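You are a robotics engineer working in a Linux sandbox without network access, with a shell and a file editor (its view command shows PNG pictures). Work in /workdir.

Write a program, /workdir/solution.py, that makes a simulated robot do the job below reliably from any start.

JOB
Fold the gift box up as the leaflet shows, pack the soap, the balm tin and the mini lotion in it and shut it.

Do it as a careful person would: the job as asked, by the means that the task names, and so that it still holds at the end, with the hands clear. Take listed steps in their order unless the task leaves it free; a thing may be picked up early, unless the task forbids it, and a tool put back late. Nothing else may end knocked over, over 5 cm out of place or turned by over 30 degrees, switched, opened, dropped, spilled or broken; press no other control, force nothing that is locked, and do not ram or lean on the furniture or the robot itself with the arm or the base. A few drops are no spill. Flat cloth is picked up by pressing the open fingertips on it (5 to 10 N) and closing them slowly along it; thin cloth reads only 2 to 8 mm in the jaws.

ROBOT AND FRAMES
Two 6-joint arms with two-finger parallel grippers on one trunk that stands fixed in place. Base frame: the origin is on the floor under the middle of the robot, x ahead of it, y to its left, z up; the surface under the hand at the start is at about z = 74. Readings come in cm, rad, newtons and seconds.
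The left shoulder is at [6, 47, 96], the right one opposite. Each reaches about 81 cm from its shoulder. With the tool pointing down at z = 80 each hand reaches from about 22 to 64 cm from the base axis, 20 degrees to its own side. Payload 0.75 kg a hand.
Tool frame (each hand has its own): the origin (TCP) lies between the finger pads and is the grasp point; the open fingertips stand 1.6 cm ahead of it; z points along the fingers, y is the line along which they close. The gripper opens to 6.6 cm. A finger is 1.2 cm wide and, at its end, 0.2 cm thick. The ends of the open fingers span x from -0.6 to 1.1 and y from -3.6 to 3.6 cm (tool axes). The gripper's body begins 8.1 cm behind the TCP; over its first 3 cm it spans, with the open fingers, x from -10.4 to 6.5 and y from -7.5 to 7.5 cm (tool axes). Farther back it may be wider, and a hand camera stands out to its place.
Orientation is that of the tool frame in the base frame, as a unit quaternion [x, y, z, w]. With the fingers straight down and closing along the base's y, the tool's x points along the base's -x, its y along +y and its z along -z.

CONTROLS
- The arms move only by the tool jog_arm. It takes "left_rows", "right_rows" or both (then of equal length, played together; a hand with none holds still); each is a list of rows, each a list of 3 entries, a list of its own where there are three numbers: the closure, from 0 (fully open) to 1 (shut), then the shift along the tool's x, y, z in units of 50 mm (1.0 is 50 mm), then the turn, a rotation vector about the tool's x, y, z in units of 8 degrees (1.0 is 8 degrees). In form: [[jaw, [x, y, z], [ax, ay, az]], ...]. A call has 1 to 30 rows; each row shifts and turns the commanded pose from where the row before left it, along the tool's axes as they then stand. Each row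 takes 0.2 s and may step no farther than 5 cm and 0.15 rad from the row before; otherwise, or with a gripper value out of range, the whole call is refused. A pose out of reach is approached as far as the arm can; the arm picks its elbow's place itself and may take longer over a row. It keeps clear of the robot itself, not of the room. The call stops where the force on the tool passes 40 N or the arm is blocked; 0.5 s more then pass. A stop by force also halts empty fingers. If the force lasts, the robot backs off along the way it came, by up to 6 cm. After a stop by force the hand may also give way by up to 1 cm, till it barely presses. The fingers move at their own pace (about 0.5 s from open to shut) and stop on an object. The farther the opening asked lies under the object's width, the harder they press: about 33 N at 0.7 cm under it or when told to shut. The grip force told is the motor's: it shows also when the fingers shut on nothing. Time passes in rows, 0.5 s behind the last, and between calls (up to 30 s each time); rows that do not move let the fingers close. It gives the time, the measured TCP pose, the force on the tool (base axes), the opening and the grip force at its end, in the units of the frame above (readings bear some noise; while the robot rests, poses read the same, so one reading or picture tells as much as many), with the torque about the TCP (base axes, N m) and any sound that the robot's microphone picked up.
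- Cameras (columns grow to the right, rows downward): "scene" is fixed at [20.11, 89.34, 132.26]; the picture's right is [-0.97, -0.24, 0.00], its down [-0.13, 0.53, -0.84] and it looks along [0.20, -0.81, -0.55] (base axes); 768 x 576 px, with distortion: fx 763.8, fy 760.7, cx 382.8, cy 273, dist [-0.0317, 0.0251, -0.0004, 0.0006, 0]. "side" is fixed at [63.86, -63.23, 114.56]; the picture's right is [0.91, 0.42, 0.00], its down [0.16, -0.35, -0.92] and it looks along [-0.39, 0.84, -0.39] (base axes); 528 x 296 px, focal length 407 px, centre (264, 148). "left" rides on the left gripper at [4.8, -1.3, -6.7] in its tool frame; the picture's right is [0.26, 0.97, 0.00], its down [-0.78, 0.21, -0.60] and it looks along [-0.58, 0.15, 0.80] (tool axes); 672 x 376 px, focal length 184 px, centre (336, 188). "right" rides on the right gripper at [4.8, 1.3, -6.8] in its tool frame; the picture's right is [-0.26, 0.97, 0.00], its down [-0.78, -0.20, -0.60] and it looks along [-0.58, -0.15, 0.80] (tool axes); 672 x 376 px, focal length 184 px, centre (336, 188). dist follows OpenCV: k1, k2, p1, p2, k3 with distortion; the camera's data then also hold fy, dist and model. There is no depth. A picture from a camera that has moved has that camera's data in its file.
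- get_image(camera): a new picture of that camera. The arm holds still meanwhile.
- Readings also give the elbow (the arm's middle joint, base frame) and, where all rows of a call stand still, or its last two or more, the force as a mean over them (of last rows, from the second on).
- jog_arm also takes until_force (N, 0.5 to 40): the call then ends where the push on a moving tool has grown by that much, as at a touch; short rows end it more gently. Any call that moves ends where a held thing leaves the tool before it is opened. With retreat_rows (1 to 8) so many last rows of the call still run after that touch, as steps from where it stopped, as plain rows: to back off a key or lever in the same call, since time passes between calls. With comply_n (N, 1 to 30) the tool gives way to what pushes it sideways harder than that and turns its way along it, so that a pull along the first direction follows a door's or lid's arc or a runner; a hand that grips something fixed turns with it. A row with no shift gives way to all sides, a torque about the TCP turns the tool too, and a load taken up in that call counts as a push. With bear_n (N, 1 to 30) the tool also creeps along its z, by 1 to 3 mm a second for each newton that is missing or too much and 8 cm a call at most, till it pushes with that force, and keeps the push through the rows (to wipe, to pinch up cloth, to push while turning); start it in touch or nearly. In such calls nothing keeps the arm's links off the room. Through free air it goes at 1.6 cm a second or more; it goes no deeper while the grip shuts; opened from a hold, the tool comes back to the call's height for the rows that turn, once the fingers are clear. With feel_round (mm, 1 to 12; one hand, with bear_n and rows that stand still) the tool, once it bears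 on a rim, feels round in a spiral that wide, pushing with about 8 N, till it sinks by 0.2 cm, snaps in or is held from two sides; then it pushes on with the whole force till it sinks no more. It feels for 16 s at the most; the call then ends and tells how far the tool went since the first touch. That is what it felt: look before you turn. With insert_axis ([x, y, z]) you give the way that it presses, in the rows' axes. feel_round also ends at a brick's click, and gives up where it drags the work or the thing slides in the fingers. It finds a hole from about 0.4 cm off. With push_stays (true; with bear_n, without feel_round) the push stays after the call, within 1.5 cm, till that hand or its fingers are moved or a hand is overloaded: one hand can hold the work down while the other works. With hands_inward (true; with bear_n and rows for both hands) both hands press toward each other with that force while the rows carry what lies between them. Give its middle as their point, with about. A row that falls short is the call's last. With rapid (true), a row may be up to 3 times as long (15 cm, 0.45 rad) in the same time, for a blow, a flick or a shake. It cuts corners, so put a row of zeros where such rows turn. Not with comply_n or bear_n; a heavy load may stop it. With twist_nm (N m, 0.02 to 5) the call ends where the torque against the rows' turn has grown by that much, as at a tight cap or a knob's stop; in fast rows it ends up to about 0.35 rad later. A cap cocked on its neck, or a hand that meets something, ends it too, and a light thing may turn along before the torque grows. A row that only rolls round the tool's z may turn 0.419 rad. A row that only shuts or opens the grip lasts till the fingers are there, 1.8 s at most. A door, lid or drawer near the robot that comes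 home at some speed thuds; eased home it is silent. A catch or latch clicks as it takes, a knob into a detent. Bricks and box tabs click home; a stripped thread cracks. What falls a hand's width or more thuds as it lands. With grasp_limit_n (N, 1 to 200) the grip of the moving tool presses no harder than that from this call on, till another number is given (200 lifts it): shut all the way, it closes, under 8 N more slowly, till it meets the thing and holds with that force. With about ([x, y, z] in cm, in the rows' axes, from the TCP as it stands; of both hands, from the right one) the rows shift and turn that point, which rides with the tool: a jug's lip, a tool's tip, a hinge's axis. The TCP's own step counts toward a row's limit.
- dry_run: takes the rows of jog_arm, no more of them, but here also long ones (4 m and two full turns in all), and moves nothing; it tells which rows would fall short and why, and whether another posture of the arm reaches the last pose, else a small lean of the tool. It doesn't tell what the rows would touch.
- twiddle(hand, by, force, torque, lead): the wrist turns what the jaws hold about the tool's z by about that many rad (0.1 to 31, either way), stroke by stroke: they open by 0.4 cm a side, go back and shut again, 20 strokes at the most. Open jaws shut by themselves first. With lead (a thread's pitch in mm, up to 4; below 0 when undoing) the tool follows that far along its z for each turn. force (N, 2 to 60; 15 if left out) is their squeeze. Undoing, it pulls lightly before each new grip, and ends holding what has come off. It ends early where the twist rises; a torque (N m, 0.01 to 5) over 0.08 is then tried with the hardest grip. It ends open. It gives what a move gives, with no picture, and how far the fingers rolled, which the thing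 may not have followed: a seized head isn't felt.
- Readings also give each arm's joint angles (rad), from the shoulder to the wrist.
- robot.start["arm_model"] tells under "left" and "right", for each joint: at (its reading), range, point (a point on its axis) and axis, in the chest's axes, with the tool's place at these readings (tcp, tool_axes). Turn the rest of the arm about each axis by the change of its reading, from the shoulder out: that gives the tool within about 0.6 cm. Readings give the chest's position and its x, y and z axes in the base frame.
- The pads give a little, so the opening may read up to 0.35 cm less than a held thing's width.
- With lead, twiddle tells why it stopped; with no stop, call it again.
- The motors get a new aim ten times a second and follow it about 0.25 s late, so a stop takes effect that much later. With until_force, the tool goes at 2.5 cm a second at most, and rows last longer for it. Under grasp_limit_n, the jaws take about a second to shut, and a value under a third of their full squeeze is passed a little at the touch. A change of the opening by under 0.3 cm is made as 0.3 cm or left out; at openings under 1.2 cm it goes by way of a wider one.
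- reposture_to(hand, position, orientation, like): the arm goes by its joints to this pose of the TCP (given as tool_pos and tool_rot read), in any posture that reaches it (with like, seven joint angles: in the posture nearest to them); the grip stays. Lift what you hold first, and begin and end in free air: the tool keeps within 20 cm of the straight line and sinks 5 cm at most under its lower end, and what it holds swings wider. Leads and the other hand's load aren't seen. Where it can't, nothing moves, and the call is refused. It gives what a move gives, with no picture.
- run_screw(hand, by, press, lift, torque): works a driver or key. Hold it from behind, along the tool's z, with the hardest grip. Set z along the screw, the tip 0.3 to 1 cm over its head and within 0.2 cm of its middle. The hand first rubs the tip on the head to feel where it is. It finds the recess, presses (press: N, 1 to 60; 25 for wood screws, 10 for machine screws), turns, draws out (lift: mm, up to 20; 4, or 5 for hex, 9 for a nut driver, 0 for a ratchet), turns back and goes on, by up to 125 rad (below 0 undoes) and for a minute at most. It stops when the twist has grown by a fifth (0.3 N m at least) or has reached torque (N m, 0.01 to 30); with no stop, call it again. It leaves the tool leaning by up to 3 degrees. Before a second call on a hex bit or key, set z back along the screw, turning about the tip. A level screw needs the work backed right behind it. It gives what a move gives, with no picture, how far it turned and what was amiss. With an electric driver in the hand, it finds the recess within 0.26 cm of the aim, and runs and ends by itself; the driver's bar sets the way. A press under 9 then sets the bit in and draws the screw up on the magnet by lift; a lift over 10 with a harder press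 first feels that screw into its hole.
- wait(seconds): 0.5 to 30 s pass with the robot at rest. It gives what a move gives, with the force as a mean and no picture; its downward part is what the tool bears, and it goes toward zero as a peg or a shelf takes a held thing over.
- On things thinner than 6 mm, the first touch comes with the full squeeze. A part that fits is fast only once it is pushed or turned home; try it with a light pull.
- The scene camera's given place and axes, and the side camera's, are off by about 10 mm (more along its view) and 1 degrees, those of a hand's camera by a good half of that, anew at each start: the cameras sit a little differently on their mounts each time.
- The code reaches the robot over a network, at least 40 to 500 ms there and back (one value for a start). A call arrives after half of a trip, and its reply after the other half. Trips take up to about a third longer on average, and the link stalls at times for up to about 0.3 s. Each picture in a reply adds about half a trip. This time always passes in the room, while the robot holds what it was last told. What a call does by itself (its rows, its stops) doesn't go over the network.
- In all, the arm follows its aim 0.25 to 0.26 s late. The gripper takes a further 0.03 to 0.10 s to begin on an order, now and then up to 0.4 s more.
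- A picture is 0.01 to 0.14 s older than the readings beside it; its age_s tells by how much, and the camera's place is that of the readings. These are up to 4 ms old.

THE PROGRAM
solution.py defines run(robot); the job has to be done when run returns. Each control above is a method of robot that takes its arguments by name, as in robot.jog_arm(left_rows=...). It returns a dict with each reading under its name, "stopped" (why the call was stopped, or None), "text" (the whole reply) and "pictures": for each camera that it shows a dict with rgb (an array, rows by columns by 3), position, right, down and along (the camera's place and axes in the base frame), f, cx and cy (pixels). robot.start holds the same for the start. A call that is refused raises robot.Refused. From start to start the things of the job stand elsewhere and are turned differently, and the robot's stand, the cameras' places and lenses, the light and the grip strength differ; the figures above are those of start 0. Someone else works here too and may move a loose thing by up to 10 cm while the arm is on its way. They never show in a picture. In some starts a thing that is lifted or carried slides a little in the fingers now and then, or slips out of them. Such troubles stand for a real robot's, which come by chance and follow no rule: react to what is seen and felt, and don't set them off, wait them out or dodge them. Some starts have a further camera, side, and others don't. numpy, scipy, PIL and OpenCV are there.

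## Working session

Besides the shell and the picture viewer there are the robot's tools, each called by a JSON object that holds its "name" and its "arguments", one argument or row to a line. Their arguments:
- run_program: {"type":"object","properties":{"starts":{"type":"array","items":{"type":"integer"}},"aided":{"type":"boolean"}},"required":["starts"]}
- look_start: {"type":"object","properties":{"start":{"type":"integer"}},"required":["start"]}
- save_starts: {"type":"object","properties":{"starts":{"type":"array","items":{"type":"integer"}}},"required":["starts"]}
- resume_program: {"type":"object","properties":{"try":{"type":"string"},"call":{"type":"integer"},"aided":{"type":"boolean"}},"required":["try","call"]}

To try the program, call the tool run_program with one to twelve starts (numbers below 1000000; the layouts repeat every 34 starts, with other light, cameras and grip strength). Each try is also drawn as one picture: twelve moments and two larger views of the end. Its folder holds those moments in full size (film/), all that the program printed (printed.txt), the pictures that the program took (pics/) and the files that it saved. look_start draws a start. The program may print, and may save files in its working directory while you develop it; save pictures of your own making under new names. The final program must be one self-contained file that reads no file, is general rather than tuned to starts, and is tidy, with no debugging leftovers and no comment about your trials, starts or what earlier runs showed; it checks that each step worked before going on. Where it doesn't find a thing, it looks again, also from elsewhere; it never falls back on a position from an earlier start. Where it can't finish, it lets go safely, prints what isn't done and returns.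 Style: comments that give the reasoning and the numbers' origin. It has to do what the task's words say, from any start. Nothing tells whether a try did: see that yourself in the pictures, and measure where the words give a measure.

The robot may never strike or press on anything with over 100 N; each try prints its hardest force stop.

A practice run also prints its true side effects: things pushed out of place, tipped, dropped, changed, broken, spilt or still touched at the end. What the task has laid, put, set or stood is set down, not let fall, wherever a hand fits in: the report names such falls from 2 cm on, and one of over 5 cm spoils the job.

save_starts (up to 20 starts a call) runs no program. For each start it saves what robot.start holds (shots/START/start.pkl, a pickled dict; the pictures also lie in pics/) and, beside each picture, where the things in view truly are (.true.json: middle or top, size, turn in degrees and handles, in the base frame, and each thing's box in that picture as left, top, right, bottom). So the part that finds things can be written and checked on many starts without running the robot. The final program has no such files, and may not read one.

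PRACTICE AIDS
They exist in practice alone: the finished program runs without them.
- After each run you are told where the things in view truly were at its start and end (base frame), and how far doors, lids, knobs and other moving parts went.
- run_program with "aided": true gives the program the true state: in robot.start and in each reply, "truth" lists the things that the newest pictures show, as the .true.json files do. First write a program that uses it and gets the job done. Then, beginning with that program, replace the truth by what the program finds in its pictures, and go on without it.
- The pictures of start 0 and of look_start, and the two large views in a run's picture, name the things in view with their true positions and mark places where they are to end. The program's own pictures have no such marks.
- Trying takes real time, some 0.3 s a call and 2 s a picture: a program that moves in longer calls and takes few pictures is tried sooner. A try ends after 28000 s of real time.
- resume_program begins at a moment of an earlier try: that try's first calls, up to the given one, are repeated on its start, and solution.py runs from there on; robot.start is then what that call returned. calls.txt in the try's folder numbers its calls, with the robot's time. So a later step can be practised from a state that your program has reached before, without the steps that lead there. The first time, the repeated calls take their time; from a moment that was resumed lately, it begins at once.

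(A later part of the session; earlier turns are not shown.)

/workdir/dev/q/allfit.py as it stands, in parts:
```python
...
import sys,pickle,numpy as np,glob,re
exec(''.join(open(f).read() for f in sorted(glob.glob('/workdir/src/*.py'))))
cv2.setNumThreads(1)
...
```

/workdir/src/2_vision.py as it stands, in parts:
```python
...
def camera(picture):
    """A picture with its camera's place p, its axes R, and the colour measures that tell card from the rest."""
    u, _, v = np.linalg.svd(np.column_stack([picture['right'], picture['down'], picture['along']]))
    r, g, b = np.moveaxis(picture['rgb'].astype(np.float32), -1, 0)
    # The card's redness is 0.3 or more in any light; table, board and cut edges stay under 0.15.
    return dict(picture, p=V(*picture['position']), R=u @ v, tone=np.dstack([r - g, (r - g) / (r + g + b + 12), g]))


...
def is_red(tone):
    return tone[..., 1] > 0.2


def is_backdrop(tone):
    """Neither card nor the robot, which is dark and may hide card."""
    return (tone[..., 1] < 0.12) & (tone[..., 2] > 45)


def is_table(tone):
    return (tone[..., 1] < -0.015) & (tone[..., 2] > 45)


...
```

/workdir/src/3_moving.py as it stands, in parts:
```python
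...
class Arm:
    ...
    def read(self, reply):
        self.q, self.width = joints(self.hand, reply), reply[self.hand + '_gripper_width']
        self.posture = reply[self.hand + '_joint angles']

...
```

{"name": "run_program", "arguments": {
  "starts": [210,217,218,219,220,221,222,223,224,225],
  "aided": true
}}

```text
start 210: the program ran to its end; ended at 934 s after 423 calls; force stops 0; side effects: none; picture: runs/091_start210/film.png
truly, at the start (base frame, cm): gift box middle [43.8, 16.8, 74.1], turned -14.0 degrees; soap middle [40.5, -23.5, 75.9], turned 122.0 degrees; gift box inside top [43.9, 17.0, 74.3], turned -14.0 degrees; balm tin middle [48.0, -18.8, 75.8], turned 106.0 degrees; mini lotion middle [56.4, -16.0, 75.9], turned -159.0 degrees; parts board middle [48.4, -19.7, 74.4], turned 116.0 degrees; gift box left side middle [33.1, 19.6, 74.1], turned to -0.0 degrees (shut 90.0, open 0.0); gift box left front ear middle [30.8, 10.4, 74.1], turned to -0.0 degrees (shut 90.0, open 0.0); gift box front wall middle [41.5, 7.8, 74.1], turned to -0.0 degrees (shut 90.0, open 0.0); gift box left back ear middle [35.4, 28.5, 74.1], turned to 0.0 degrees (shut 90.0, open 0.0); gift box wall top middle [40.8, 5.1, 74.1], turned to -0.0 degrees (shut 90.0, open 0.0); gift box inner wall middle [40.1, 2.5, 74.1], turned to 0.0 degrees (shut 90.0, open 0.0); gift box back wall middle [46.1, 25.8, 74.1], turned to -0.0 degrees (shut 90.0, open 0.0); gift box left lid wing middle [38.7, 37.1, 74.1], turned to 0.0 degrees (shut 90.0, open 0.0); gift box right side middle [54.5, 14.0, 74.1], turned to 0.0 degrees (shut 90.0, open 0.0); gift box right front ear middle [52.2, 4.9, 74.1], turned to -0.0 degrees (shut 90.0, open 0.0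)
truly, at the end (base frame, cm): gift box middle [39.3, 16.9, 74.1], turned 13.0 degrees; soap middle [36.6, 14.4, 75.4], turned -169.0 degrees; gift box inside top [39.3, 17.0, 74.3], turned 13.0 degrees; balm tin middle [43.9, 16.5, 75.3], turned -156.0 degrees; mini lotion middle [39.1, 20.7, 75.4], turned -77.0 degrees; gift box back wall middle [37.7, 23.7, 76.6], turned to 87.3 degrees (shut 90.0, open 0.0); gift box left back ear middle [32.0, 21.9, 76.6], turned to 89.4 degrees (shut 90.0, open 0.0); gift box right back ear middle [43.6, 24.7, 76.6], turned to 89.4 degrees (shut 90.0, open 0.0); parts board middle [48.4, -19.7, 74.4], turned 116.0 degrees; gift box lid middle [39.2, 17.6, 78.9], turned to 92.6 degrees (shut 90.0, open 0.0); gift box left lid wing middle [31.2, 15.4, 77.1], turned to 87.7 degrees (shut 90.0, open 0.0); gift box right lid wing middle [47.3, 19.2, 77.1], turned to 87.7 degrees (shut 90.0, open 0.0); gift box left side middle [30.9, 14.9, 76.6], turned to 89.2 degrees (shut 90.0, open 0.0); gift box right side middle [47.8, 18.9, 76.6], turned to 89.2 degrees (shut 90.0, open 0.0); gift box wall top middle [40.9, 10.4, 79.0], turned to 87.7 degrees (shut 90.0, open 0.0); gift box lid flap middle [40.7, 11.3, 77.0], turned to 87.0 degrees (shut 90.0, open 0.0)
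truly, parts that move: gift box left side turns from 90 (shut) to 0 (open) degrees: -0 at the start, -0 to 143 on the way, 89.2 at the end; gift box left front ear turns from 90 (shut) to 0 (open) degrees: -0 at the start, -19.5 to 150.9 on the way, 89.6 at the end; gift box front wall turns from 90 (shut) to 0 (open) degrees: -0 at the start, -3.1 to 90.6 on the way, 89.4 at the end; gift box left back ear turns from 90 (shut) to 0 (open) degrees: 0 at the start, -19.5 to 149.7 on the way, 89.4 at the end; gift box wall top turns from 90 (shut) to 0 (open) degrees: -0 at the start, -0.3 to 97.1 on the way, 87.7 at the end; gift box inner wall turns from 90 (shut) to 0 (open) degrees: 0 at the start, 0 to 109.3 on the way, 91.4 at the end; gift box back wall turns from 90 (shut) to 0 (open) degrees: -0 at the start, -1.4 to 90.5 on the way, 87.3 at the end; gift box left lid wing turns from 90 (shut) to 0 (open) degrees: 0 at the start, -0.1 to 144.7 on the way, 87.7 at the end
finished

start 217: the program ran to its end; ended at 931 s after 442 calls; force stops 0; side effects: none; picture: runs/091_start217/film.png
truly, at the start (base frame, cm): gift box middle [36.6, 3.8, 74.1], turned 28.0 degrees; soap middle [35.6, -29.6, 75.9], turned 105.0 degrees; gift box inside top [36.5, 3.9, 74.3], turned 28.0 degrees; balm tin middle [44.1, -27.2, 75.8], turned 89.0 degrees; mini lotion middle [52.9, -26.8, 75.9], turned -176.0 degrees; gift box left side middle [26.8, -1.5, 74.1], turned to 0.0 degrees (shut 90.0, open 0.0); gift box left back ear middle [22.5, 6.7, 74.1], turned to 0.0 degrees (shut 90.0, open 0.0); gift box back wall middle [32.2, 12.0, 74.1], turned to -0.0 degrees (shut 90.0, open 0.0); gift box left front ear middle [31.4, -9.8, 74.1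], turned to -0.0 degrees (shut 90.0, open 0.0); gift box left lid wing middle [19.0, 15.3, 74.1], turned to 0.0 degrees (shut 90.0, open 0.0); gift box front wall middle [41.0, -4.4, 74.1], turned to -0.0 degrees (shut 90.0, open 0.0); gift box lid middle [28.0, 19.7, 74.1], turned to -0.0 degrees (shut 90.0, open 0.0); parts board middle [44.2, -28.2, 74.4], turned 99.0 degrees; gift box wall top middle [42.3, -6.8, 74.1], turned to -0.0 degrees (shut 90.0, open 0.0); gift box right side middle [46.3, 9.0, 74.1], turned to -0.0 degrees (shut 90.0, open 0.0); gift box right back ear middle [41.9, 17.2, 74.1], turned to 0.0 degrees (shut 90.0, open 0.0)
truly, at the end (base frame, cm): gift box middle [39.3, 17.5, 74.1], turned 14.0 degrees; soap middle [36.7, 15.0, 75.4], turned -170.0 degrees; gift box inside top [39.2, 17.7, 74.3], turned 14.0 degrees; balm tin middle [44.2, 17.3, 75.3], turned -166.0 degrees; mini lotion middle [39.0, 21.2, 75.4], turned -76.0 degrees; parts board middle [44.2, -28.2, 74.4], turned 99.0 degrees; gift box back wall middle [37.6, 24.4, 76.6], turned to 87.3 degrees (shut 90.0, open 0.0); gift box left back ear middle [31.9, 22.5, 76.6], turned to 89.4 degrees (shut 90.0, open 0.0); gift box right back ear middle [43.5, 25.4, 76.6], turned to 89.4 degrees (shut 90.0, open 0.0); gift box lid middle [39.1, 18.2, 79.0], turned to 92.3 degrees (shut 90.0, open 0.0); gift box left lid wing middle [31.1, 15.9, 77.2], turned to 87.7 degrees (shut 90.0, open 0.0); gift box left side middle [30.9, 15.4, 76.6], turned to 89.5 degrees (shut 90.0, open 0.0); gift box right lid wing middle [47.2, 20.0, 77.2], turned to 87.7 degrees (shut 90.0, open 0.0); gift box right side middle [47.7, 19.7, 76.6], turned to 89.3 degrees (shut 90.0, open 0.0);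 gift box wall top middle [40.9, 11.1, 79.0], turned to 89.5 degrees (shut 90.0, open 0.0); gift box lid flap middle [40.7, 11.9, 77.1], turned to 87.3 degrees (shut 90.0, open 0.0)
truly, parts that move: gift box left side turns from 90 (shut) to 0 (open) degrees: 0 at the start, 0 to 147 on the way, 89.5 at the end; gift box left back ear turns from 90 (shut) to 0 (open) degrees: 0 at the start, -29.5 to 150.1 on the way, 89.4 at the end; gift box back wall turns from 90 (shut) to 0 (open) degrees: -0 at the start, -1.4 to 90.5 on the way, 87.3 at the end; gift box left front ear turns from 90 (shut) to 0 (open) degrees: -0 at the start, -29.5 to 150.2 on the way, 89.6 at the end; gift box left lid wing turns from 90 (shut) to 0 (open) degrees: 0 at the start, -0.5 to 144.4 on the way, 87.7 at the end; gift box front wall turns from 90 (shut) to 0 (open) degrees: -0 at the start, -3 to 90.5 on the way, 89.4 at the end; gift box lid turns from 90 (shut) to 0 (open) degrees: -0 at the start, -0.3 to 92.3 on the way, 92.3 at the end; gift box wall top turns from 90 (shut) to 0 (open) degrees: -0 at the start, -0.2 to 97.2 on the way, 89.5 at the end
finished

start 218: the program ran to its end; ended at 811 s after 391 calls; force stops 0; side effects: none; picture: runs/091_start218/film.png
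truly, at the start (base frame, cm): gift box middle [34.3, 4.9, 74.1], turned -7.0 degrees; soap middle [46.5, -30.7, 75.9], turned -118.0 degrees; gift box inside top [34.3, 5.0, 74.3], turned -7.0 degrees; balm tin middle [38.7, -26.5, 75.8], turned -134.0 degrees; mini lotion middle [32.0, -20.7, 75.9], turned -39.0 degrees; gift box left side middle [23.3, 6.1, 74.1], turned to 0.0 degrees (shut 90.0, open 0.0); parts board middle [39.3, -25.7, 74.4], turned -124.0 degrees; gift box left front ear middle [22.2, -3.3, 74.1], turned to -0.0 degrees (shut 90.0, open 0.0); gift box front wall middle [33.2, -4.4, 74.1], turned to -0.0 degrees (shut 90.0, open 0.0); gift box left back ear middle [24.4, 15.3, 74.1], turned to 0.0 degrees (shut 90.0, open 0.0); gift box wall top middle [32.9, -7.1, 74.1], turned to -0.0 degrees (shut 90.0, open 0.0); gift box back wall middle [35.3, 14.1, 74.1], turned to -0.0 degrees (shut 90.0, open 0.0); gift box inner wall middle [32.6, -9.8, 74.1], turned to 0.0 degrees (shut 90.0, open 0.0); gift box right side middle [45.3, 3.6, 74.1], turned to 0.0 degrees (shut 90.0, open 0.0); gift box right front ear middle [44.2, -5.8, 74.1], turned to -0.0 degrees (shut 90.0, open 0.0); gift box right back ear middle [46.3, 12.8, 74.1], turned to 0.0 degrees (shut 90.0, open 0.0)
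truly, at the end (base frame, cm): gift box middle [39.0, 17.3, 74.1], turned 14.0 degrees; soap middle [36.2, 15.0, 75.4], turned 11.0 degrees; gift box inside top [38.9, 17.5, 74.3], turned 14.0 degrees; balm tin middle [43.8, 17.3, 75.3], turned -34.0 degrees; mini lotion middle [38.8, 21.4, 75.4], turned 104.0 degrees; parts board middle [39.3, -25.7, 74.4], turned -124.0 degrees; gift box back wall middle [37.3, 24.1, 76.6], turned to 87.3 degrees (shut 90.0, open 0.0); gift box left back ear middle [31.6, 22.3, 76.6], turned to 89.4 degrees (shut 90.0, open 0.0); gift box right back ear middle [43.2, 25.2, 76.6], turned to 89.4 degrees (shut 90.0, open 0.0); gift box lid middle [38.8, 18.0, 79.0], turned to 92.6 degrees (shut 90.0, open 0.0); gift box left lid wing middle [30.8, 15.7, 77.2], turned to 87.7 degrees (shut 90.0, open 0.0); gift box right lid wing middle [46.9, 19.8, 77.2], turned to 87.8 degrees (shut 90.0, open 0.0); gift box left side middle [30.6, 15.2, 76.6], turned to 89.3 degrees (shut 90.0, open 0.0); gift box right side middle [47.4, 19.4, 76.6], turned to 89.3 degrees (shut 90.0, open 0.0); gift box wall top middle [40.6, 10.9, 79.0], turned to 87.7 degrees (shut 90.0, open 0.0); gift box lid flap middle [40.4, 11.7, 77.0], turned to 87.0 degrees (shut 90.0, open 0.0)
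truly, parts that move: gift box left side turns from 90 (shut) to 0 (open) degrees: 0 at the start, 0 to 142.5 on the way, 89.3 at the end; gift box left front ear turns from 90 (shut) to 0 (open) degrees: -0 at the start, -18.2 to 150.2 on the way, 89.6 at the end; gift box front wall turns from 90 (shut) to 0 (open) degrees: -0 at the start, -0.8 to 90.5 on the way, 89.4 at the end; gift box left back ear turns from 90 (shut) to 0 (open) degrees: 0 at the start, -18.1 to 149.6 on the way, 89.4 at the end; gift box wall top turns from 90 (shut) to 0 (open) degrees: -0 at the start, -0.2 to 97.3 on the way, 87.7 at the end; gift box back wall turns from 90 (shut) to 0 (open) degrees: -0 at the start, -1.4 to 90.5 on the way, 87.3 at the end; gift box inner wall turns from 90 (shut) to 0 (open) degrees: 0 at the start, 0 to 110.3 on the way, 91.5 at the end; gift box right side turns from 90 (shut) to 0 (open) degrees: 0 at the start, 0 to 142.2 on the way, 89.3 at the end
finished

start 219: the program ran to its end; ended at 1047 s after 442 calls; force stops 0; side effects: none; picture: runs/091_start219/film.png
truly, at the start (base frame, cm): gift box middle [36.4, 10.1, 74.1], turned -20.0 degrees; soap middle [33.8, -16.1, 75.9], turned 14.0 degrees; gift box inside top [36.5, 10.3, 74.3], turned -20.0 degrees; balm tin middle [35.9, -24.7, 75.8], turned -2.0 degrees; mini lotion middle [36.1, -33.5, 75.9], turned 93.0 degrees; gift box front wall middle [33.2, 1.4, 74.1], turned to -0.0 degrees (shut 90.0, open 0.0); gift box wall top middle [32.2, -1.2, 74.1], turned to -0.0 degrees (shut 90.0, open 0.0); gift box inner wall middle [31.3, -3.7, 74.1], turned to 0.0 degrees (shut 90.0, open 0.0); gift box left side middle [26.1, 14.0, 74.1], turned to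 0.0 degrees (shut 90.0, open 0.0); gift box left front ear middle [22.8, 5.1, 74.1], turned to -0.0 degrees (shut 90.0, open 0.0); gift box right side middle [46.8, 6.2, 74.1], turned to 0.0 degrees (shut 90.0, open 0.0); gift box right front ear middle [43.5, -2.7, 74.1], turned to -0.0 degrees (shut 90.0, open 0.0); gift box back wall middle [39.7, 18.8, 74.1], turned to -0.0 degrees (shut 90.0, open 0.0); gift box left back ear middle [29.3, 22.6, 74.1], turned to 0.0 degrees (shut 90.0, open 0.0); gift box right back ear middle [50.0, 14.9, 74.1], turned to 0.0 degrees (shut 90.0, open 0.0); parts board middle [34.9, -24.8, 74.4], turned 8.0 degrees
truly, at the end (base frame, cm): gift box middle [39.2, 17.1, 74.1], turned 14.0 degrees; soap middle [35.8, 14.7, 75.4], turned 9.0 degrees; gift box inside top [39.2, 17.3, 74.3], turned 14.0 degrees; balm tin middle [44.2, 16.8, 75.3], turned 121.0 degrees; mini lotion middle [38.8, 20.9, 75.4], turned -77.0 degrees; parts board middle [34.9, -24.8, 74.4], turned 8.0 degrees; gift box back wall middle [37.6, 23.9, 76.6], turned to 88.6 degrees (shut 90.0, open 0.0); gift box left back ear middle [31.9, 22.1, 76.6], turned to 90.8 degrees (shut 90.0, open 0.0); gift box right back ear middle [43.5, 24.9, 76.6], turned to 90.8 degrees (shut 90.0, open 0.0); gift box lid middle [39.1, 17.7, 78.7], turned to 93.4 degrees (shut 90.0, open 0.0); gift box left lid wing middle [31.1, 15.6, 76.9], turned to 87.8 degrees (shut 90.0, open 0.0); gift box left side middle [30.8, 15.1, 76.6], turned to 89.5 degrees (shut 90.0, open 0.0); gift box right lid wing middle [47.2, 19.5, 76.9], turned to 87.8 degrees (shut 90.0, open 0.0); gift box right side middle [47.7, 19.2, 76.6], turned to 89.5 degrees (shut 90.0, open 0.0); gift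 box wall top middle [40.8, 10.7, 79.0], turned to 87.5 degrees (shut 90.0, open 0.0); gift box lid flap middle [40.6, 11.5, 76.5], turned to 86.5 degrees (shut 90.0, open 0.0)
truly, parts that move: gift box front wall turns from 90 (shut) to 0 (open) degrees: -0 at the start, -1.1 to 90.6 on the way, 89.4 at the end; gift box wall top turns from 90 (shut) to 0 (open) degrees: -0 at the start, -1.3 to 97.1 on the way, 87.5 at the end; gift box inner wall turns from 90 (shut) to 0 (open) degrees: 0 at the start, -0.7 to 108.3 on the way, 91.6 at the end; gift box left side turns from 90 (shut) to 0 (open) degrees: 0 at the start, 0 to 141.3 on the way, 89.5 at the end; gift box left front ear turns from 90 (shut) to 0 (open) degrees: -0 at the start, -14.1 to 150.1 on the way, 89.6 at the end; gift box right side turns from 90 (shut) to 0 (open) degrees: 0 at the start, 0 to 143.1 on the way, 89.5 at the end; gift box right front ear turns from 90 (shut) to 0 (open) degrees: -0 at the start, -19.8 to 149.3 on the way, 89.6 at the end; gift box back wall turns from 90 (shut) to 0 (open) degrees: -0 at the start, -1.3 to 90.5 on the way, 88.6 at the end
finished

start 220: the program ran to its end; ended at 21 s after 14 calls; force stops 0; side effects: none; picture: runs/091_start220/film.png
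truly, at the start (base frame, cm): gift box middle [46.4, 6.4, 74.1], turned 0.0 degrees; soap middle [46.7, -19.5, 75.9], turned -89.0 degrees; gift box inside top [46.4, 6.6, 74.3], turned 0.0 degrees; balm tin middle [37.8, -19.7, 75.8], turned -105.0 degrees; mini lotion middle [29.2, -17.9, 75.9], turned -10.0 degrees; gift box left side middle [35.3, 6.3, 74.1], turned to 0.0 degrees (shut 90.0, open 0.0); gift box left back ear middle [35.3, 15.6, 74.1], turned to 0.0 degrees (shut 90.0, open 0.0); parts board middle [37.9, -18.7, 74.4], turned -95.0 degrees; gift box back wall middle [46.3, 15.7, 74.1], turned to -0.0 degrees (shut 90.0, open 0.0); gift box left front ear middle [35.4, -3.2, 74.1], turned to -0.0 degrees (shut 90.0, open 0.0); gift box left lid wing middle [36.2, 24.7, 74.1], turned to 0.0 degrees (shut 90.0, open 0.0); gift box lid middle [46.2, 24.5, 74.1], turned to 0.0 degrees (shut 90.0, open 0.0); gift box front wall middle [46.5, -2.9, 74.1], turned to -0.0 degrees (shut 90.0, open 0.0); gift box wall top middle [46.5, -5.7, 74.1], turned to -0.0 degrees (shut 90.0, open 0.0); gift box inner wall middle [46.5, -8.4, 74.1], turned to 0.0 degrees (shut 90.0, open 0.0); gift box right side middle [57.5, 6.5, 74.1], turned to 0.0 degrees (shut 90.0, open 0.0)
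truly, at the end (base frame, cm): gift box middle [46.4, 6.4, 74.1], turned 0.0 degrees; soap middle [46.7, -19.5, 75.9], turned -89.0 degrees; gift box inside top [46.4, 6.6, 74.3], turned 0.0 degrees; balm tin middle [37.8, -19.7, 75.8], turned -105.0 degrees; mini lotion middle [29.2, -17.9, 75.9], turned -10.0 degrees; parts board middle [37.9, -18.7, 74.4], turned -95.0 degrees; gift box left lid wing middle [36.2, 24.7, 74.1], turned to 0.0 degrees (shut 90.0, open 0.0); gift box lid flap middle [46.2, 32.9, 74.1], turned to 0.0 degrees (shut 90.0, open 0.0); gift box left front ear middle [35.4, -3.2, 74.1], turned to -0.0 degrees (shut 90.0, open 0.0); gift box inner wall middle [46.5, -8.4, 74.1], turned to 0.0 degrees (shut 90.0, open 0.0); gift box lid middle [46.2, 24.5, 74.1], turned to 0.0 degrees (shut 90.0, open 0.0); gift box wall top middle [46.5, -5.7, 74.1], turned to -0.0 degrees (shut 90.0, open 0.0); gift box front wall middle [46.5, -2.9, 74.1], turned to -0.0 degrees (shut 90.0, open 0.0); gift box left back ear middle [35.3, 15.6, 74.1], turned to 0.0 degrees (shut 90.0, open 0.0); gift box back wall middle [46.3, 15.7, 74.1], turned to -0.0 degrees (shut 90.0, open 0.0); gift box right lid wing middle [56.2, 24.9, 74.1], turned to 0.0 degrees (shut 90.0, open 0.0)
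truly, parts that move: gift box left side turns from 90 (shut) to 0 (open) degrees: 0 at the start, 0 to 0 on the way, 0 at the end; gift box left back ear turns from 90 (shut) to 0 (open) degrees: 0 at the start, 0 to 0 on the way, 0 at the end; gift box back wall turns from 90 (shut) to 0 (open) degrees: -0 at the start, -0 to -0 on the way, -0 at the end; gift box left front ear turns from 90 (shut) to 0 (open) degrees: -0 at the start, -0 to -0 on the way, -0 at the end; gift box left lid wing turns from 90 (shut) to 0 (open) degrees: 0 at the start, 0 to 0 on the way, 0 at the end; gift box lid turns from 90 (shut) to 0 (open) degrees: 0 at the start, 0 to 0 on the way, 0 at the end; gift box front wall turns from 90 (shut) to 0 (open) degrees: -0 at the start, -0 to -0 on the way, -0 at the end; gift box wall top turns from 90 (shut) to 0 (open) degrees: -0 at the start, -0 to -0 on the way, -0 at the end
stopped at survey the blank is not to be seen

start 221: the program ran to its end; ended at 816 s after 404 calls; force stops 1, the hardest at 40 N; side effects: none; picture: runs/091_start221/film.png
truly, at the start (base frame, cm): gift box middle [50.4, 20.1, 74.1], turned -1.0 degrees; soap middle [41.8, -24.6, 75.9], turned 165.0 degrees; gift box inside top [50.4, 20.3, 74.3], turned -1.0 degrees; balm tin middle [44.1, -16.0, 75.8], turned 149.0 degrees; mini lotion middle [48.2, -8.2, 75.9], turned -116.0 degrees; gift box left side middle [39.3, 20.4, 74.1], turned to 0.0 degrees (shut 90.0, open 0.0); parts board middle [45.0, -16.4, 74.4], turned 159.0 degrees; gift box left back ear middle [39.6, 29.6, 74.1], turned to 0.0 degrees (shut 90.0, open 0.0); gift box left front ear middle [39.1, 10.9, 74.1], turned to -0.0 degrees (shut 90.0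, open 0.0); gift box back wall middle [50.6, 29.4, 74.1], turned to -0.0 degrees (shut 90.0, open 0.0); gift box front wall middle [50.1, 10.8, 74.1], turned to -0.0 degrees (shut 90.0, open 0.0); gift box left lid wing middle [40.8, 38.8, 74.1], turned to 0.0 degrees (shut 90.0, open 0.0); gift box wall top middle [50.1, 8.0, 74.1], turned to -0.0 degrees (shut 90.0, open 0.0); gift box inner wall middle [50.0, 5.3, 74.1], turned to 0.0 degrees (shut 90.0, open 0.0); gift box lid middle [50.8, 38.2, 74.1], turned to -0.0 degrees (shut 90.0, open 0.0); gift box right side middle [61.4, 19.8, 74.1], turned to 0.0 degrees (shut 90.0, open 0.0)
truly, at the end (base frame, cm): gift box middle [40.5, 17.0, 74.1], turned 14.0 degrees; soap middle [37.7, 14.6, 75.4], turned -169.0 degrees; gift box inside top [40.5, 17.1, 74.3], turned 14.0 degrees; balm tin middle [45.1, 16.8, 75.3], turned -118.0 degrees; mini lotion middle [39.8, 20.8, 75.4], turned -78.0 degrees; parts board middle [45.0, -16.4, 74.4], turned 159.0 degrees; gift box back wall middle [38.8, 23.8, 76.6], turned to 88.1 degrees (shut 90.0, open 0.0); gift box left back ear middle [33.1, 21.9, 76.6], turned to 90.4 degrees (shut 90.0, open 0.0); gift box right back ear middle [44.7, 24.8, 76.6], turned to 90.4 degrees (shut 90.0, open 0.0); gift box lid middle [40.3, 17.6, 78.8], turned to 93.1 degrees (shut 90.0, open 0.0); gift box left lid wing middle [32.4, 15.4, 77.0], turned to 87.7 degrees (shut 90.0, open 0.0); gift box left side middle [32.1, 14.9, 76.6], turned to 89.4 degrees (shut 90.0, open 0.0); gift box right lid wing middle [48.4, 19.4, 77.0], turned to 87.7 degrees (shut 90.0, open 0.0); gift box right side middle [48.9, 19.1, 76.6], turned to 89.4 degrees (shut 90.0, open 0.0); gift box wall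 top middle [42.1, 10.6, 79.0], turned to 80.0 degrees (shut 90.0, open 0.0); gift box lid flap middle [41.9, 11.4, 76.7], turned to 86.7 degrees (shut 90.0, open 0.0)
truly, parts that move: gift box left side turns from 90 (shut) to 0 (open) degrees: 0 at the start, 0 to 143.2 on the way, 89.4 at the end; gift box left back ear turns from 90 (shut) to 0 (open) degrees: 0 at the start, -20.1 to 149.4 on the way, 90.4 at the end; gift box left front ear turns from 90 (shut) to 0 (open) degrees: -0 at the start, -20.1 to 150.2 on the way, 89.6 at the end; gift box back wall turns from 90 (shut) to 0 (open) degrees: -0 at the start, -1.3 to 90.5 on the way, 88.1 at the end; gift box front wall turns from 90 (shut) to 0 (open) degrees: -0 at the start, -4 to 90.5 on the way, 89.5 at the end; gift box left lid wing turns from 90 (shut) to 0 (open) degrees: 0 at the start, -0.2 to 146.3 on the way, 87.7 at the end; gift box wall top turns from 90 (shut) to 0 (open) degrees: -0 at the start, -0.3 to 97.5 on the way, 80 at the end; gift box inner wall turns from 90 (shut) to 0 (open) degrees: 0 at the start, 0 to 111.4 on the way, 99.1 at the end
finished

start 222: the program ran to its end; ended at 875 s after 424 calls; force stops 0; side effects: none; picture: runs/091_start222/film.png
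truly, at the start (base frame, cm): gift box middle [42.4, 12.0, 74.1], turned -19.0 degrees; soap middle [46.7, -13.9, 75.9], turned -5.0 degrees; gift box inside top [42.4, 12.1, 74.3], turned -19.0 degrees; balm tin middle [46.0, -22.8, 75.8], turned -21.0 degrees; mini lotion middle [43.3, -31.2, 75.9], turned 74.0 degrees; gift box left side middle [31.9, 15.6, 74.1], turned to 0.0 degrees (shut 90.0, open 0.0); gift box left front ear middle [28.8, 6.7, 74.1], turned to -0.0 degrees (shut 90.0, open 0.0); gift box front wall middle [39.3, 3.2, 74.1], turned to -0.0 degrees (shut 90.0, open 0.0); gift box left back ear middle [35.0, 24.4, 74.1], turned to 0.0 degrees (shut 90.0, open 0.0); parts board middle [45.0, -22.6, 74.4], turned -11.0 degrees; gift box wall top middle [38.3, 0.6, 74.1], turned to -0.0 degrees (shut 90.0, open 0.0); gift box back wall middle [45.5, 20.7, 74.1], turned to -0.0 degrees (shut 90.0, open 0.0); gift box inner wall middle [37.4, -2.0, 74.1], turned to 0.0 degrees (shut 90.0, open 0.0); gift box right side middle [52.8, 8.3, 74.1], turned to 0.0 degrees (shut 90.0, open 0.0); gift box left lid wing middle [39.1, 32.6, 74.1], turned to 0.0 degrees (shut 90.0, open 0.0); gift box right front ear middle [49.6, -0.7, 74.1], turned to -0.0 degrees (shut 90.0, open 0.0)
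truly, at the end (base frame, cm): gift box middle [39.1, 16.9, 74.1], turned 14.0 degrees; soap middle [35.7, 14.3, 75.4], turned 15.0 degrees; gift box inside top [39.1, 17.1, 74.3], turned 14.0 degrees; balm tin middle [43.7, 16.8, 75.3], turned 80.0 degrees; mini lotion middle [38.4, 20.8, 75.4], turned 104.0 degrees; parts board middle [45.0, -22.6, 74.4], turned -11.0 degrees; gift box back wall middle [37.4, 23.7, 76.6], turned to 87.3 degrees (shut 90.0, open 0.0); gift box left back ear middle [31.7, 21.8, 76.6], turned to 89.4 degrees (shut 90.0, open 0.0); gift box right back ear middle [43.3, 24.8, 76.6], turned to 89.4 degrees (shut 90.0, open 0.0); gift box lid middle [38.9, 17.6, 78.9], turned to 92.7 degrees (shut 90.0, open 0.0); gift box left lid wing middle [31.0, 15.3, 77.1], turned to 87.7 degrees (shut 90.0, open 0.0); gift box right lid wing middle [47.0, 19.4, 77.1], turned to 87.7 degrees (shut 90.0, open 0.0); gift box left side middle [30.7, 14.8, 76.6], turned to 89.3 degrees (shut 90.0, open 0.0); gift box right side middle [47.5, 19.1, 76.6], turned to 89.3 degrees (shut 90.0, open 0.0); gift box wall top middle [40.8, 10.5, 79.0], turned to 87.0 degrees (shut 90.0, open 0.0); gift box lid flap middle [40.5, 11.3, 77.0], turned to 86.9 degrees (shut 90.0, open 0.0)
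truly, parts that move: gift box left side turns from 90 (shut) to 0 (open) degrees: 0 at the start, 0 to 141.2 on the way, 89.3 at the end; gift box left front ear turns from 90 (shut) to 0 (open) degrees: -0 at the start, -13.8 to 149.3 on the way, 89.6 at the end; gift box front wall turns from 90 (shut) to 0 (open) degrees: -0 at the start, -1.3 to 90.6 on the way, 89.4 at the end; gift box left back ear turns from 90 (shut) to 0 (open) degrees: 0 at the start, -13.8 to 150.5 on the way, 89.4 at the end; gift box wall top turns from 90 (shut) to 0 (open) degrees: -0 at the start, -0.4 to 97.2 on the way, 87 at the end; gift box back wall turns from 90 (shut) to 0 (open) degrees: -0 at the start, -1.3 to 90.5 on the way, 87.3 at the end; gift box inner wall turns from 90 (shut) to 0 (open) degrees: 0 at the start, 0 to 109.6 on the way, 92.2 at the end; gift box right side turns from 90 (shut) to 0 (open) degrees: 0 at the start, 0 to 140.9 on the way, 89.3 at the end
finished

start 223: the program ran to its end; ended at 809 s after 389 calls; force stops 0; side effects: none; picture: runs/091_start223/film.png
truly, at the start (base frame, cm): gift box middle [42.4, 11.0, 74.1], turned 23.0 degrees; soap middle [63.6, -17.8, 75.9], turned -59.0 degrees; gift box inside top [42.3, 11.2, 74.3], turned 23.0 degrees; balm tin middle [56.1, -22.4, 75.8], turned -75.0 degrees; mini lotion middle [47.7, -25.2, 75.9], turned 20.0 degrees; gift box left side middle [32.2, 6.8, 74.1], turned to 0.0 degrees (shut 90.0, open 0.0); gift box left back ear middle [28.6, 15.4, 74.1], turned to 0.0 degrees (shut 90.0, open 0.0); gift box left front ear middle [35.9, -2.0, 74.1], turned to -0.0 degrees (shut 90.0, open 0.0); gift box back wall middle [38.8, 19.7, 74.1], turned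 to -0.0 degrees (shut 90.0, open 0.0); gift box front wall middle [46.0, 2.4, 74.1], turned to -0.0 degrees (shut 90.0, open 0.0); gift box wall top middle [47.1, -0.1, 74.1], turned to -0.0 degrees (shut 90.0, open 0.0); gift box inner wall middle [48.1, -2.6, 74.1], turned to -0.0 degrees (shut 90.0, open 0.0); gift box left lid wing middle [26.1, 24.2, 74.1], turned to 0.0 degrees (shut 90.0, open 0.0); gift box right side middle [52.6, 15.3, 74.1], turned to -0.0 degrees (shut 90.0, open 0.0); gift box lid middle [35.4, 27.8, 74.1], turned to -0.0 degrees (shut 90.0, open 0.0); gift box right back ear middle [49.0, 23.9, 74.1], turned to 0.0 degrees (shut 90.0, open 0.0)
truly, at the end (base frame, cm): gift box middle [38.6, 17.0, 74.1], turned 13.0 degrees; soap middle [35.8, 14.8, 75.4], turned 12.0 degrees; gift box inside top [38.6, 17.2, 74.3], turned 13.0 degrees; balm tin middle [43.4, 16.7, 75.3], turned 30.0 degrees; mini lotion middle [38.0, 21.0, 75.4], turned 104.0 degrees; gift box back wall middle [37.0, 23.9, 76.6], turned to 87.5 degrees (shut 90.0, open 0.0); gift box left back ear middle [31.3, 22.1, 76.6], turned to 89.6 degrees (shut 90.0, open 0.0); gift box right back ear middle [42.9, 24.8, 76.6], turned to 89.6 degrees (shut 90.0, open 0.0); gift box lid middle [38.4, 17.7, 78.9], turned to 92.9 degrees (shut 90.0, open 0.0); gift box left lid wing middle [30.5, 15.5, 77.1], turned to 87.7 degrees (shut 90.0, open 0.0); gift box right lid wing middle [46.6, 19.4, 77.1], turned to 87.7 degrees (shut 90.0, open 0.0); gift box left side middle [30.2, 15.0, 76.6], turned to 89.3 degrees (shut 90.0, open 0.0); parts board middle [55.7, -21.5, 74.4], turned -65.0 degrees; gift box right side middle [47.1, 19.1, 76.6], turned to 89.3 degrees (shut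 90.0, open 0.0); gift box wall top middle [40.1, 10.6, 79.0], turned to 88.2 degrees (shut 90.0, open 0.0); gift box lid flap middle [40.0, 11.4, 76.9], turned to 86.7 degrees (shut 90.0, open 0.0)
truly, parts that move: gift box left side turns from 90 (shut) to 0 (open) degrees: 0 at the start, 0 to 142.3 on the way, 89.3 at the end; gift box left back ear turns from 90 (shut) to 0 (open) degrees: 0 at the start, -17.4 to 150 on the way, 89.6 at the end; gift box left front ear turns from 90 (shut) to 0 (open) degrees: -0 at the start, -17.4 to 150.3 on the way, 89.6 at the end; gift box back wall turns from 90 (shut) to 0 (open) degrees: -0 at the start, -1.3 to 90.5 on the way, 87.5 at the end; gift box front wall turns from 90 (shut) to 0 (open) degrees: -0 at the start, -1.7 to 90.6 on the way, 89.4 at the end; gift box wall top turns from 90 (shut) to 0 (open) degrees: -0 at the start, -0.3 to 97.1 on the way, 88.2 at the end; gift box inner wall turns from 90 (shut) to 0 (open) degrees: -0 at the start, -0 to 110.4 on the way, 90.9 at the end; gift box left lid wing turns from 90 (shut) to 0 (open) degrees: 0 at the start, -0.2 to 146.1 on the way, 87.7 at the end
finished

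start 224: the program ran to its end; ended at 923 s after 422 calls; force stops 0; side effects: none; picture: runs/091_start224/film.png
truly, at the start (base frame, cm): gift box middle [32.6, 5.7, 74.1], turned -36.0 degrees; soap middle [32.6, -22.8, 75.9], turned 123.0 degrees; gift box inside top [32.7, 5.8, 74.3], turned -36.0 degrees; balm tin middle [40.0, -18.0, 75.8], turned 107.0 degrees; mini lotion middle [48.3, -14.9, 75.9], turned -158.0 degrees; gift box front wall middle [27.1, -1.8, 74.1], turned to -0.0 degrees (shut 90.0, open 0.0); gift box left side middle [23.7, 12.3, 74.1], turned to 0.0 degrees (shut 90.0, open 0.0); gift box wall top middle [25.4, -4.0, 74.1], turned to -0.0 degrees (shut 90.0, open 0.0); gift box left front ear middle [18.1, 4.6, 74.1], turned to -0.0 degrees (shut 90.0, open 0.0); parts board middle [40.5, -18.8, 74.4], turned 117.0 degrees; gift box inner wall middle [23.8, -6.2, 74.1], turned to 0.0 degrees (shut 90.0, open 0.0); gift box back wall middle [38.1, 13.2, 74.1], turned to -0.0 degrees (shut 90.0, open 0.0); gift box left back ear middle [29.2, 19.7, 74.1], turned to 0.0 degrees (shut 90.0, open 0.0); gift box right side middle [41.5, -0.9, 74.1], turned to 0.0 degrees (shut 90.0, open 0.0); gift box right front ear middle [35.9, -8.5, 74.1], turned to -0.0 degrees (shut 90.0, open 0.0); gift box right back ear middle [47.0, 6.6, 74.1], turned to 0.0 degrees (shut 90.0, open 0.0)
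truly, at the end (base frame, cm): gift box middle [39.1, 17.9, 74.1], turned 15.0 degrees; soap middle [36.7, 15.8, 75.4], turned -166.0 degrees; gift box inside top [39.0, 18.0, 74.3], turned 15.0 degrees; balm tin middle [43.9, 17.9, 75.3], turned -159.0 degrees; mini lotion middle [38.6, 22.0, 75.4], turned -76.0 degrees; parts board middle [40.5, -18.8, 74.4], turned 117.0 degrees; gift box back wall middle [37.3, 24.7, 76.6], turned to 87.4 degrees (shut 90.0, open 0.0); gift box left back ear middle [31.6, 22.7, 76.6], turned to 89.4 degrees (shut 90.0, open 0.0); gift box right back ear middle [43.1, 25.8, 76.6], turned to 89.4 degrees (shut 90.0, open 0.0); gift box lid middle [38.9, 18.6, 78.8], turned to 93.9 degrees (shut 90.0, open 0.0); gift box left lid wing middle [31.0, 16.2, 77.0], turned to 87.8 degrees (shut 90.0, open 0.0); gift box right lid wing middle [46.9, 20.4, 77.0], turned to 87.8 degrees (shut 90.0, open 0.0); gift box left side middle [30.7, 15.6, 76.6], turned to 89.5 degrees (shut 90.0, open 0.0); gift box right side middle [47.5, 20.1, 76.6], turned to 89.5 degrees (shut 90.0, open 0.0); gift box wall top middle [40.8, 11.5, 79.0], turned to 88.5 degrees (shut 90.0, open 0.0); gift box lid flap middle [40.6, 12.3, 76.7], turned to 85.8 degrees (shut 90.0, open 0.0)
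truly, parts that move: gift box front wall turns from 90 (shut) to 0 (open) degrees: -0 at the start, -2.5 to 90.6 on the way, 89.4 at the end; gift box left side turns from 90 (shut) to 0 (open) degrees: 0 at the start, 0 to 144.8 on the way, 89.5 at the end; gift box wall top turns from 90 (shut) to 0 (open) degrees: -0 at the start, -0.3 to 97.5 on the way, 88.5 at the end; gift box left front ear turns from 90 (shut) to 0 (open) degrees: -0 at the start, -24.4 to 149.9 on the way, 89.6 at the end; gift box inner wall turns from 90 (shut) to 0 (open) degrees: 0 at the start, 0 to 110.6 on the way, 90.6 at the end; gift box back wall turns from 90 (shut) to 0 (open) degrees: -0 at the start, -1.3 to 90.5 on the way, 87.4 at the end; gift box left back ear turns from 90 (shut) to 0 (open) degrees: 0 at the start, -24.3 to 149.5 on the way, 89.4 at the end; gift box right side turns from 90 (shut) to 0 (open) degrees: 0 at the start, 0 to 142.7 on the way, 89.5 at the end
finished

start 225: the program ran to its end; ended at 855 s after 416 calls; force stops 0; side effects: none; picture: runs/091_start225/film.png
truly, at the start (base frame, cm): gift box middle [43.9, 22.5, 74.1], turned 27.0 degrees; soap middle [33.0, -17.6, 75.9], turned 137.0 degrees; gift box inside top [43.9, 22.7, 74.3], turned 27.0 degrees; balm tin middle [39.0, -11.1, 75.8], turned 121.0 degrees; mini lotion middle [46.3, -6.1, 75.9], turned -144.0 degrees; gift box left side middle [34.1, 17.4, 74.1], turned to 0.0 degrees (shut 90.0, open 0.0); gift box left back ear middle [29.9, 25.7, 74.1], turned to 0.0 degrees (shut 90.0, open 0.0); parts board middle [39.6, -11.8, 74.4], turned 131.0 degrees; gift box left front ear middle [38.5, 9.0, 74.1], turned to -0.0 degrees (shut 90.0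, open 0.0); gift box back wall middle [39.6, 30.8, 74.1], turned to -0.0 degrees (shut 90.0, open 0.0); gift box front wall middle [48.2, 14.2, 74.1], turned to -0.0 degrees (shut 90.0, open 0.0); gift box wall top middle [49.5, 11.8, 74.1], turned to -0.0 degrees (shut 90.0, open 0.0); gift box inner wall middle [50.7, 9.4, 74.1], turned to 0.0 degrees (shut 90.0, open 0.0); gift box left lid wing middle [26.6, 34.3, 74.1], turned to 0.0 degrees (shut 90.0, open 0.0); gift box lid middle [35.6, 38.6, 74.1], turned to 0.0 degrees (shut 90.0, open 0.0); gift box right side middle [53.8, 27.6, 74.1], turned to 0.0 degrees (shut 90.0, open 0.0)
truly, at the end (base frame, cm): gift box middle [39.0, 17.6, 74.1], turned 13.0 degrees; soap middle [36.2, 15.1, 75.4], turned -172.0 degrees; gift box inside top [38.9, 17.8, 74.3], turned 13.0 degrees; balm tin middle [43.9, 17.2, 75.3], turned -154.0 degrees; mini lotion middle [38.8, 21.4, 75.4], turned -75.0 degrees; parts board middle [39.6, -11.8, 74.4], turned 131.0 degrees; gift box back wall middle [37.4, 24.4, 76.6], turned to 87.4 degrees (shut 90.0, open 0.0); gift box left back ear middle [31.6, 22.6, 76.6], turned to 89.4 degrees (shut 90.0, open 0.0); gift box right back ear middle [43.3, 25.4, 76.6], turned to 89.4 degrees (shut 90.0, open 0.0); gift box lid middle [38.8, 18.3, 78.9], turned to 92.7 degrees (shut 90.0, open 0.0); gift box left lid wing middle [30.8, 16.1, 77.1], turned to 87.7 degrees (shut 90.0, open 0.0); gift box right lid wing middle [46.9, 19.9, 77.1], turned to 87.7 degrees (shut 90.0, open 0.0); gift box left side middle [30.5, 15.6, 76.6], turned to 89.2 degrees (shut 90.0, open 0.0); gift box right side middle [47.4, 19.6, 76.6], turned to 89.2 degrees (shut 90.0, open 0.0); gift box wall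 top middle [40.5, 11.2, 79.0], turned to 88.6 degrees (shut 90.0, open 0.0); gift box lid flap middle [40.3, 12.0, 77.0], turned to 86.9 degrees (shut 90.0, open 0.0)
truly, parts that move: gift box left side turns from 90 (shut) to 0 (open) degrees: 0 at the start, 0 to 144.9 on the way, 89.2 at the end; gift box left back ear turns from 90 (shut) to 0 (open) degrees: 0 at the start, -24.5 to 149.9 on the way, 89.4 at the end; gift box left front ear turns from 90 (shut) to 0 (open) degrees: -0 at the start, -24.5 to 150.7 on the way, 89.6 at the end; gift box back wall turns from 90 (shut) to 0 (open) degrees: -0 at the start, -1.5 to 90.5 on the way, 87.4 at the end; gift box front wall turns from 90 (shut) to 0 (open) degrees: -0 at the start, -3.5 to 90.6 on the way, 89.4 at the end; gift box wall top turns from 90 (shut) to 0 (open) degrees: -0 at the start, -0.2 to 97.1 on the way, 88.6 at the end; gift box inner wall turns from 90 (shut) to 0 (open) degrees: 0 at the start, 0 to 110.5 on the way, 90.6 at the end; gift box left lid wing turns from 90 (shut) to 0 (open) degrees: 0 at the start, -0.3 to 144.5 on the way, 87.7 at the end
finished
```

```bash
cd /workdir; dev/sum 091 | grep -v "LOOK.*!.* at [^O]*$" | cut -c1-170
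```

```text
## runs/091_start210
-- #49 t=82 try: the blank does not slide into reach
-- #58 t=94 try: the blank does not slide into reach
-- #79 t=128 try: the far side does not stay folded
#421 LOOK LSLSLS at 39.4,17.0,13.8 bw=83 l=96 OFF f-45
FINISHED t=934 -0.1,0.2,-0.8 bw=87 fbe=89 ffe=90? fs=89 gw=88 f=87 fw=89? iw=91? l=93 nbe=89 nfe=90? ns=89 nw=88 wt=88
## runs/091_start217
-- #49 t=79 try: the blank does not slide into reach
-- #69 t=109 try: the far side does not stay folded
#204 LOOK LSLSLS at 39.3,12.0,12.7 fw=91 OFF iw+4
#336 lift_to<carry l -6.4,-12.5,6.6 e -10.8,-11.2,-0.3 F -1, BUMPED stopped in row 5 (left hand): the held thing left the tool; the commanded pose is n
#440 LOOK LSLSLS at 39.7,17.2,14.1 bw=82 l=94 OFF bw-5 f-39
FINISHED t=931 -0.0,0.2,-0.1 bw=87 fbe=89 ffe=90? fs=89 gw=88 f=87 fw=89? iw=90? l=92 nbe=89 nfe=90? ns=90 nw=88 wt=90
## runs/091_start218
-- #49 t=77 try: the blank does not slide into reach
#389 LOOK LSLSLS at 39.1,16.9,13.2 bw=87 l=90 OFF f-36
FINISHED t=811 -0.2,0.0,0.8 bw=87 fbe=89 ffe=90? fs=89 gw=88 f=87 fw=89? iw=92? l=93 nbe=89 nfe=90? ns=89 nw=88 wt=88
## runs/091_start219
-- #49 t=92 try: the blank does not slide into reach
#155 swing<act2 l -9.1,-6.9,7.4 e -0.2,-0.2,0.1 F 2,-4,-0 w0 BUMPED stopped in row 11 (left hand): the held thing left the tool; the commanded pose is 
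-- #165 t=407 try: the front wall does not stay folded
#335 lift_to<carry l -1.1,-8.7,6.8 e -5.6,-7.2,-0.1 F 0,-1,0 BUMPED stopped in row 10 (left hand): the held thing left the tool; the commanded pose is 
#440 LOOK LSLSLS at 39.3,17.3,13.9 bw=83 l=97 OFF bw-5 f-40
FINISHED t=1047 -0.1,0.2,0.1 bw=89 fbe=91 ffe=90? fs=90 gw=88 f=86 fw=89? iw=92? l=93 nbe=91 nfe=90? ns=90 nw=88 wt=88
## runs/091_start220
STOPPED survey Stuck('the blank is not to be seen') ['run:2162', 'survey:1032']
## runs/091_start221
-- #49 t=73 try: the blank does not slide into reach
#82 LOOK SLSLSL at 41.6,20.7,4.6 fs=85 OFF ffe-6
#170 seat_tabs<act2 l -0.7,4.3,0.2 e -0.2,-0.0,-0.1 F -0,-1, BUMPED stopped in row 2 (left hand): the force on the tool passed its limit at 40 N (the r
-- #180 t=389 try: the front wall does not lock
#198 LOOK LSLSLS at 39.5,12.3,15.6 fw=90 OFF wt+7 iw-6
#205 LOOK LSLSLS at 41.7,13.2,4.7 fw=90 wt=88 iw=92 l=-3 fs=89 ffe=90 fbe=87 ns=89 nfe=90 nbe=87 OFF wt+7 iw-7
#215 LOOK Ls!LSLS at 41.7,13.2,5.1 bw=45 OFF wt+7 iw-7
#219 LOOK LSLSLS at 42.9,12.9,14.8 fw=90 wt=88 iw=92 bw=43 fs=89 ffe=90 fbe=87 ns=89 nfe=90 nbe=86 OFF wt+7 iw-7
#229 LOOK LSLSLS at 43.1,12.7,14.0 gw=86 OFF wt+7 iw-8
#241 LOOK LSLSLS at 43.3,12.6,14.4 nw=89 OFF wt+7 iw-8
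#245 LOOK LSLSLS at 41.3,13.7,4.8 fw=90 wt=88 iw=92 bw=41 f=-10 fs=89 ffe=90 fbe=87 gw=86 ns=89 nfe=90 nbe=86 nw=88 OFF wt+7 iw-8
#255 LOOK LSLSLS at 41.1,14.0,4.9 f=59 OFF wt+7 iw-8
#260 LOOK LSLSLS at 39.5,16.9,14.2 fw=90 wt=88 iw=92 bw=40 f=57 fs=89 ffe=90 fbe=87 gw=86 ns=89 nfe=90 nbe=86 nw=88 OFF wt+8 iw-7
#380 LOOK LSLSLS at 39.6,16.8,14.1 fw=91 wt=88 iw=92 bw=40 f=57 fs=89 ffe=90 fbe=87 gw=86 ns=89 nfe=90 nbe=87 nw=87 OFF wt+8
#402 LOOK LSLSLs! at 39.7,16.8,14.6 bw=84 l=92 OFF wt+8 bw-4 f-37
FINISHED t=816 -0.0,0.2,-0.6 bw=88 fbe=90 ffe=90? fs=89 gw=88 f=87 fw=90? iw=99? l=93 nbe=90 nfe=90? ns=89 nw=88 wt=80
## runs/091_start222
-- #49 t=74 try: the blank does not slide into reach
-- #58 t=84 try: the blank does not slide into reach
-- #67 t=94 try: the blank does not slide into reach
#121 LOOK Sl!SLSL at 41.8,19.8,1.0 ns=84 OFF nfe-4
-- #243 t=566 try: the near wing does not stay folded
#274 LOOK LSLSLS at 38.6,16.9,14.1 fw=90 wt=88 iw=92 bw=38 l=6 f=52 fs=89 ffe=90 fbe=87 gw=86 ns=89 nfe=90 nbe=87 nw=85 OFF l+6 f-5
#422 LOOK LSLSLS at 38.9,16.6,14.3 bw=83 l=92 OFF bw-5 f-34
FINISHED t=875 -0.2,0.2,-0.3 bw=87 fbe=89 ffe=90? fs=89 gw=88 f=87 fw=89? iw=92? l=93 nbe=89 nfe=90? ns=89 nw=88 wt=87
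## runs/091_start223
-- #49 t=74 try: the blank does not slide into reach
#189 LOOK LSLSLS at 41.1,13.2,6.1 fw=90 wt=88 iw=92 bw=3 l=-5 fs=89 ffe=90 fbe=87 ns=89 nfe=90 nbe=88 OFF l-5
#387 LOOK LSLSLS at 39.0,16.6,12.9 bw=83 l=96 OFF bw-4 f-45
FINISHED t=809 0.1,0.1,0.1 bw=88 fbe=90 ffe=90? fs=89 gw=88 f=87 fw=89? iw=91? l=93 nbe=90 nfe=90? ns=89 nw=88 wt=88
## runs/091_start224
-- #49 t=86 try: the blank does not slide into reach
-- #58 t=98 try: the blank does not slide into reach
-- #79 t=133 try: the far side does not stay folded
-- #109 t=202 try: the near side does not stay folded
#171 LOOK SLSLSL at 41.4,20.0,3.5 ffe=89 OFF nfe+4
#190 LOOK SLSLSL at 38.6,12.9,13.3 fw=29 OFF nfe+4
#420 LOOK LSLSLS at 39.6,17.6,14.5 bw=85 l=94 OFF f-40
FINISHED t=923 -0.1,0.0,0.5 bw=87 fbe=89 ffe=90? fs=90 gw=88 f=86 fw=89? iw=91? l=94 nbe=89 nfe=90? ns=90 nw=88 wt=88
## runs/091_start225
-- #49 t=75 try: the blank does not slide into reach
-- #58 t=86 try: the blank does not slide into reach
-- #100 t=172 try: the near side does not stay folded
#414 LOOK LSLSLS at 39.2,16.7,12.8 bw=83 l=94 OFF bw-4
FINISHED t=855 0.0,0.1,0.2 bw=87 fbe=89 ffe=90? fs=89 gw=88 f=87 fw=89? iw=91? l=93 nbe=89 nfe=90? ns=89 nw=88 wt=89
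```

```bash
cd /workdir; cat runs/091_start220/log.txt | cut -c1-200 | head; ls runs/091_start220/pics | head -30; cat runs/091_start220/calls.txt | tr '\n' ';'
```

```text
== #0 t=0 survey
STOPPED survey Stuck('the blank is not to be seen') ['run:2162', 'survey:1032']
#9 let_go<run l -9.7,30.1,23.9 e -0.0,0.2,-0.0 F 2,-1,0 | 4.4,-3.6,0.0   
#10 let_go<run l -9.7,30.1,23.9 e -0.0,0.2,-0.0 F 0,-1,0 | 4.4,-3.6,0.0   
#12 let_go<run r -9.9,-32.0,23.9 e -0.1,0.0,0.1 F 0,0,-0 | 4.4,-3.6,0.0   
#13 let_go<run r -9.9,-32.0,23.9 e -0.1,0.0,0.1 F 0,0,0 | 4.4,-3.6,0.0   
000_left.json
000_left.png
000_right.json
000_right.png
000_scene.json
000_scene.png
000_side.json
000_side.png
006_scene.json
006_scene.png
007_scene.json
007_scene.png
008_left.json
008_left.png
009_scene.json
009_scene.png
1 0.9 s reposture_to;2 2.3 s jog_arm;3 3.3 s reposture_to;4 5.6 s jog_arm;5 5.9 s get_image;6 7.5 s get_image;7 9.4 s get_image;8 11.2 s get_image;9 14.0 s jog_arm;10 15.6 s jog_arm;11 16.5 s reposture_to;12 17.9 s jog_arm;13 19.5 s jog_arm;14 20.5 s reposture_to;
```

```bash
cd /workdir; cat > dev/q/pic.py <<'E'
import json,glob,sys,pickle,numpy as np
exec(''.join(open(f).read() for f in sorted(glob.glob('/workdir/src/*.py'))))
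def load(f):
    j=json.load(open(f.replace('.png','.json'))); j['rgb']=cv2.imread(f)[...,::-1].copy(); return j
E
python3 - <<'E'
exec(open('/workdir/dev/q/pic.py').read())
a=load('runs/091_start220/pics/006_scene.png'); print({k:v for k,v in a.items() if k!='rgb'})
b=load('runs/091_start220/pics/008_left.png')
c=camera(a); m=np.dstack([is_red(c['tone'])*255,is_backdrop(c['tone'])*120,is_table(c['tone'])*255]).astype(np.uint8)
cv2.imwrite('/tmp/a.png',np.hstack([a['rgb'],m])[...,::-1])
E
```

```text
{'position': [-30.63, 72.84, 163.92], 'right': [-0.7325, -0.6808, 0.0], 'down': [-0.4172, 0.4489, -0.7902], 'along': [0.538, -0.5788, -0.6128], 'f': 779.5, 'cx': 382.8, 'cy': 273.0, 'fy': 776.4, 'dist': [-0.0317, 0.0251, -0.0004, 0.0006, 0], 'model': 'radial', 'age_s': 0.116}
```

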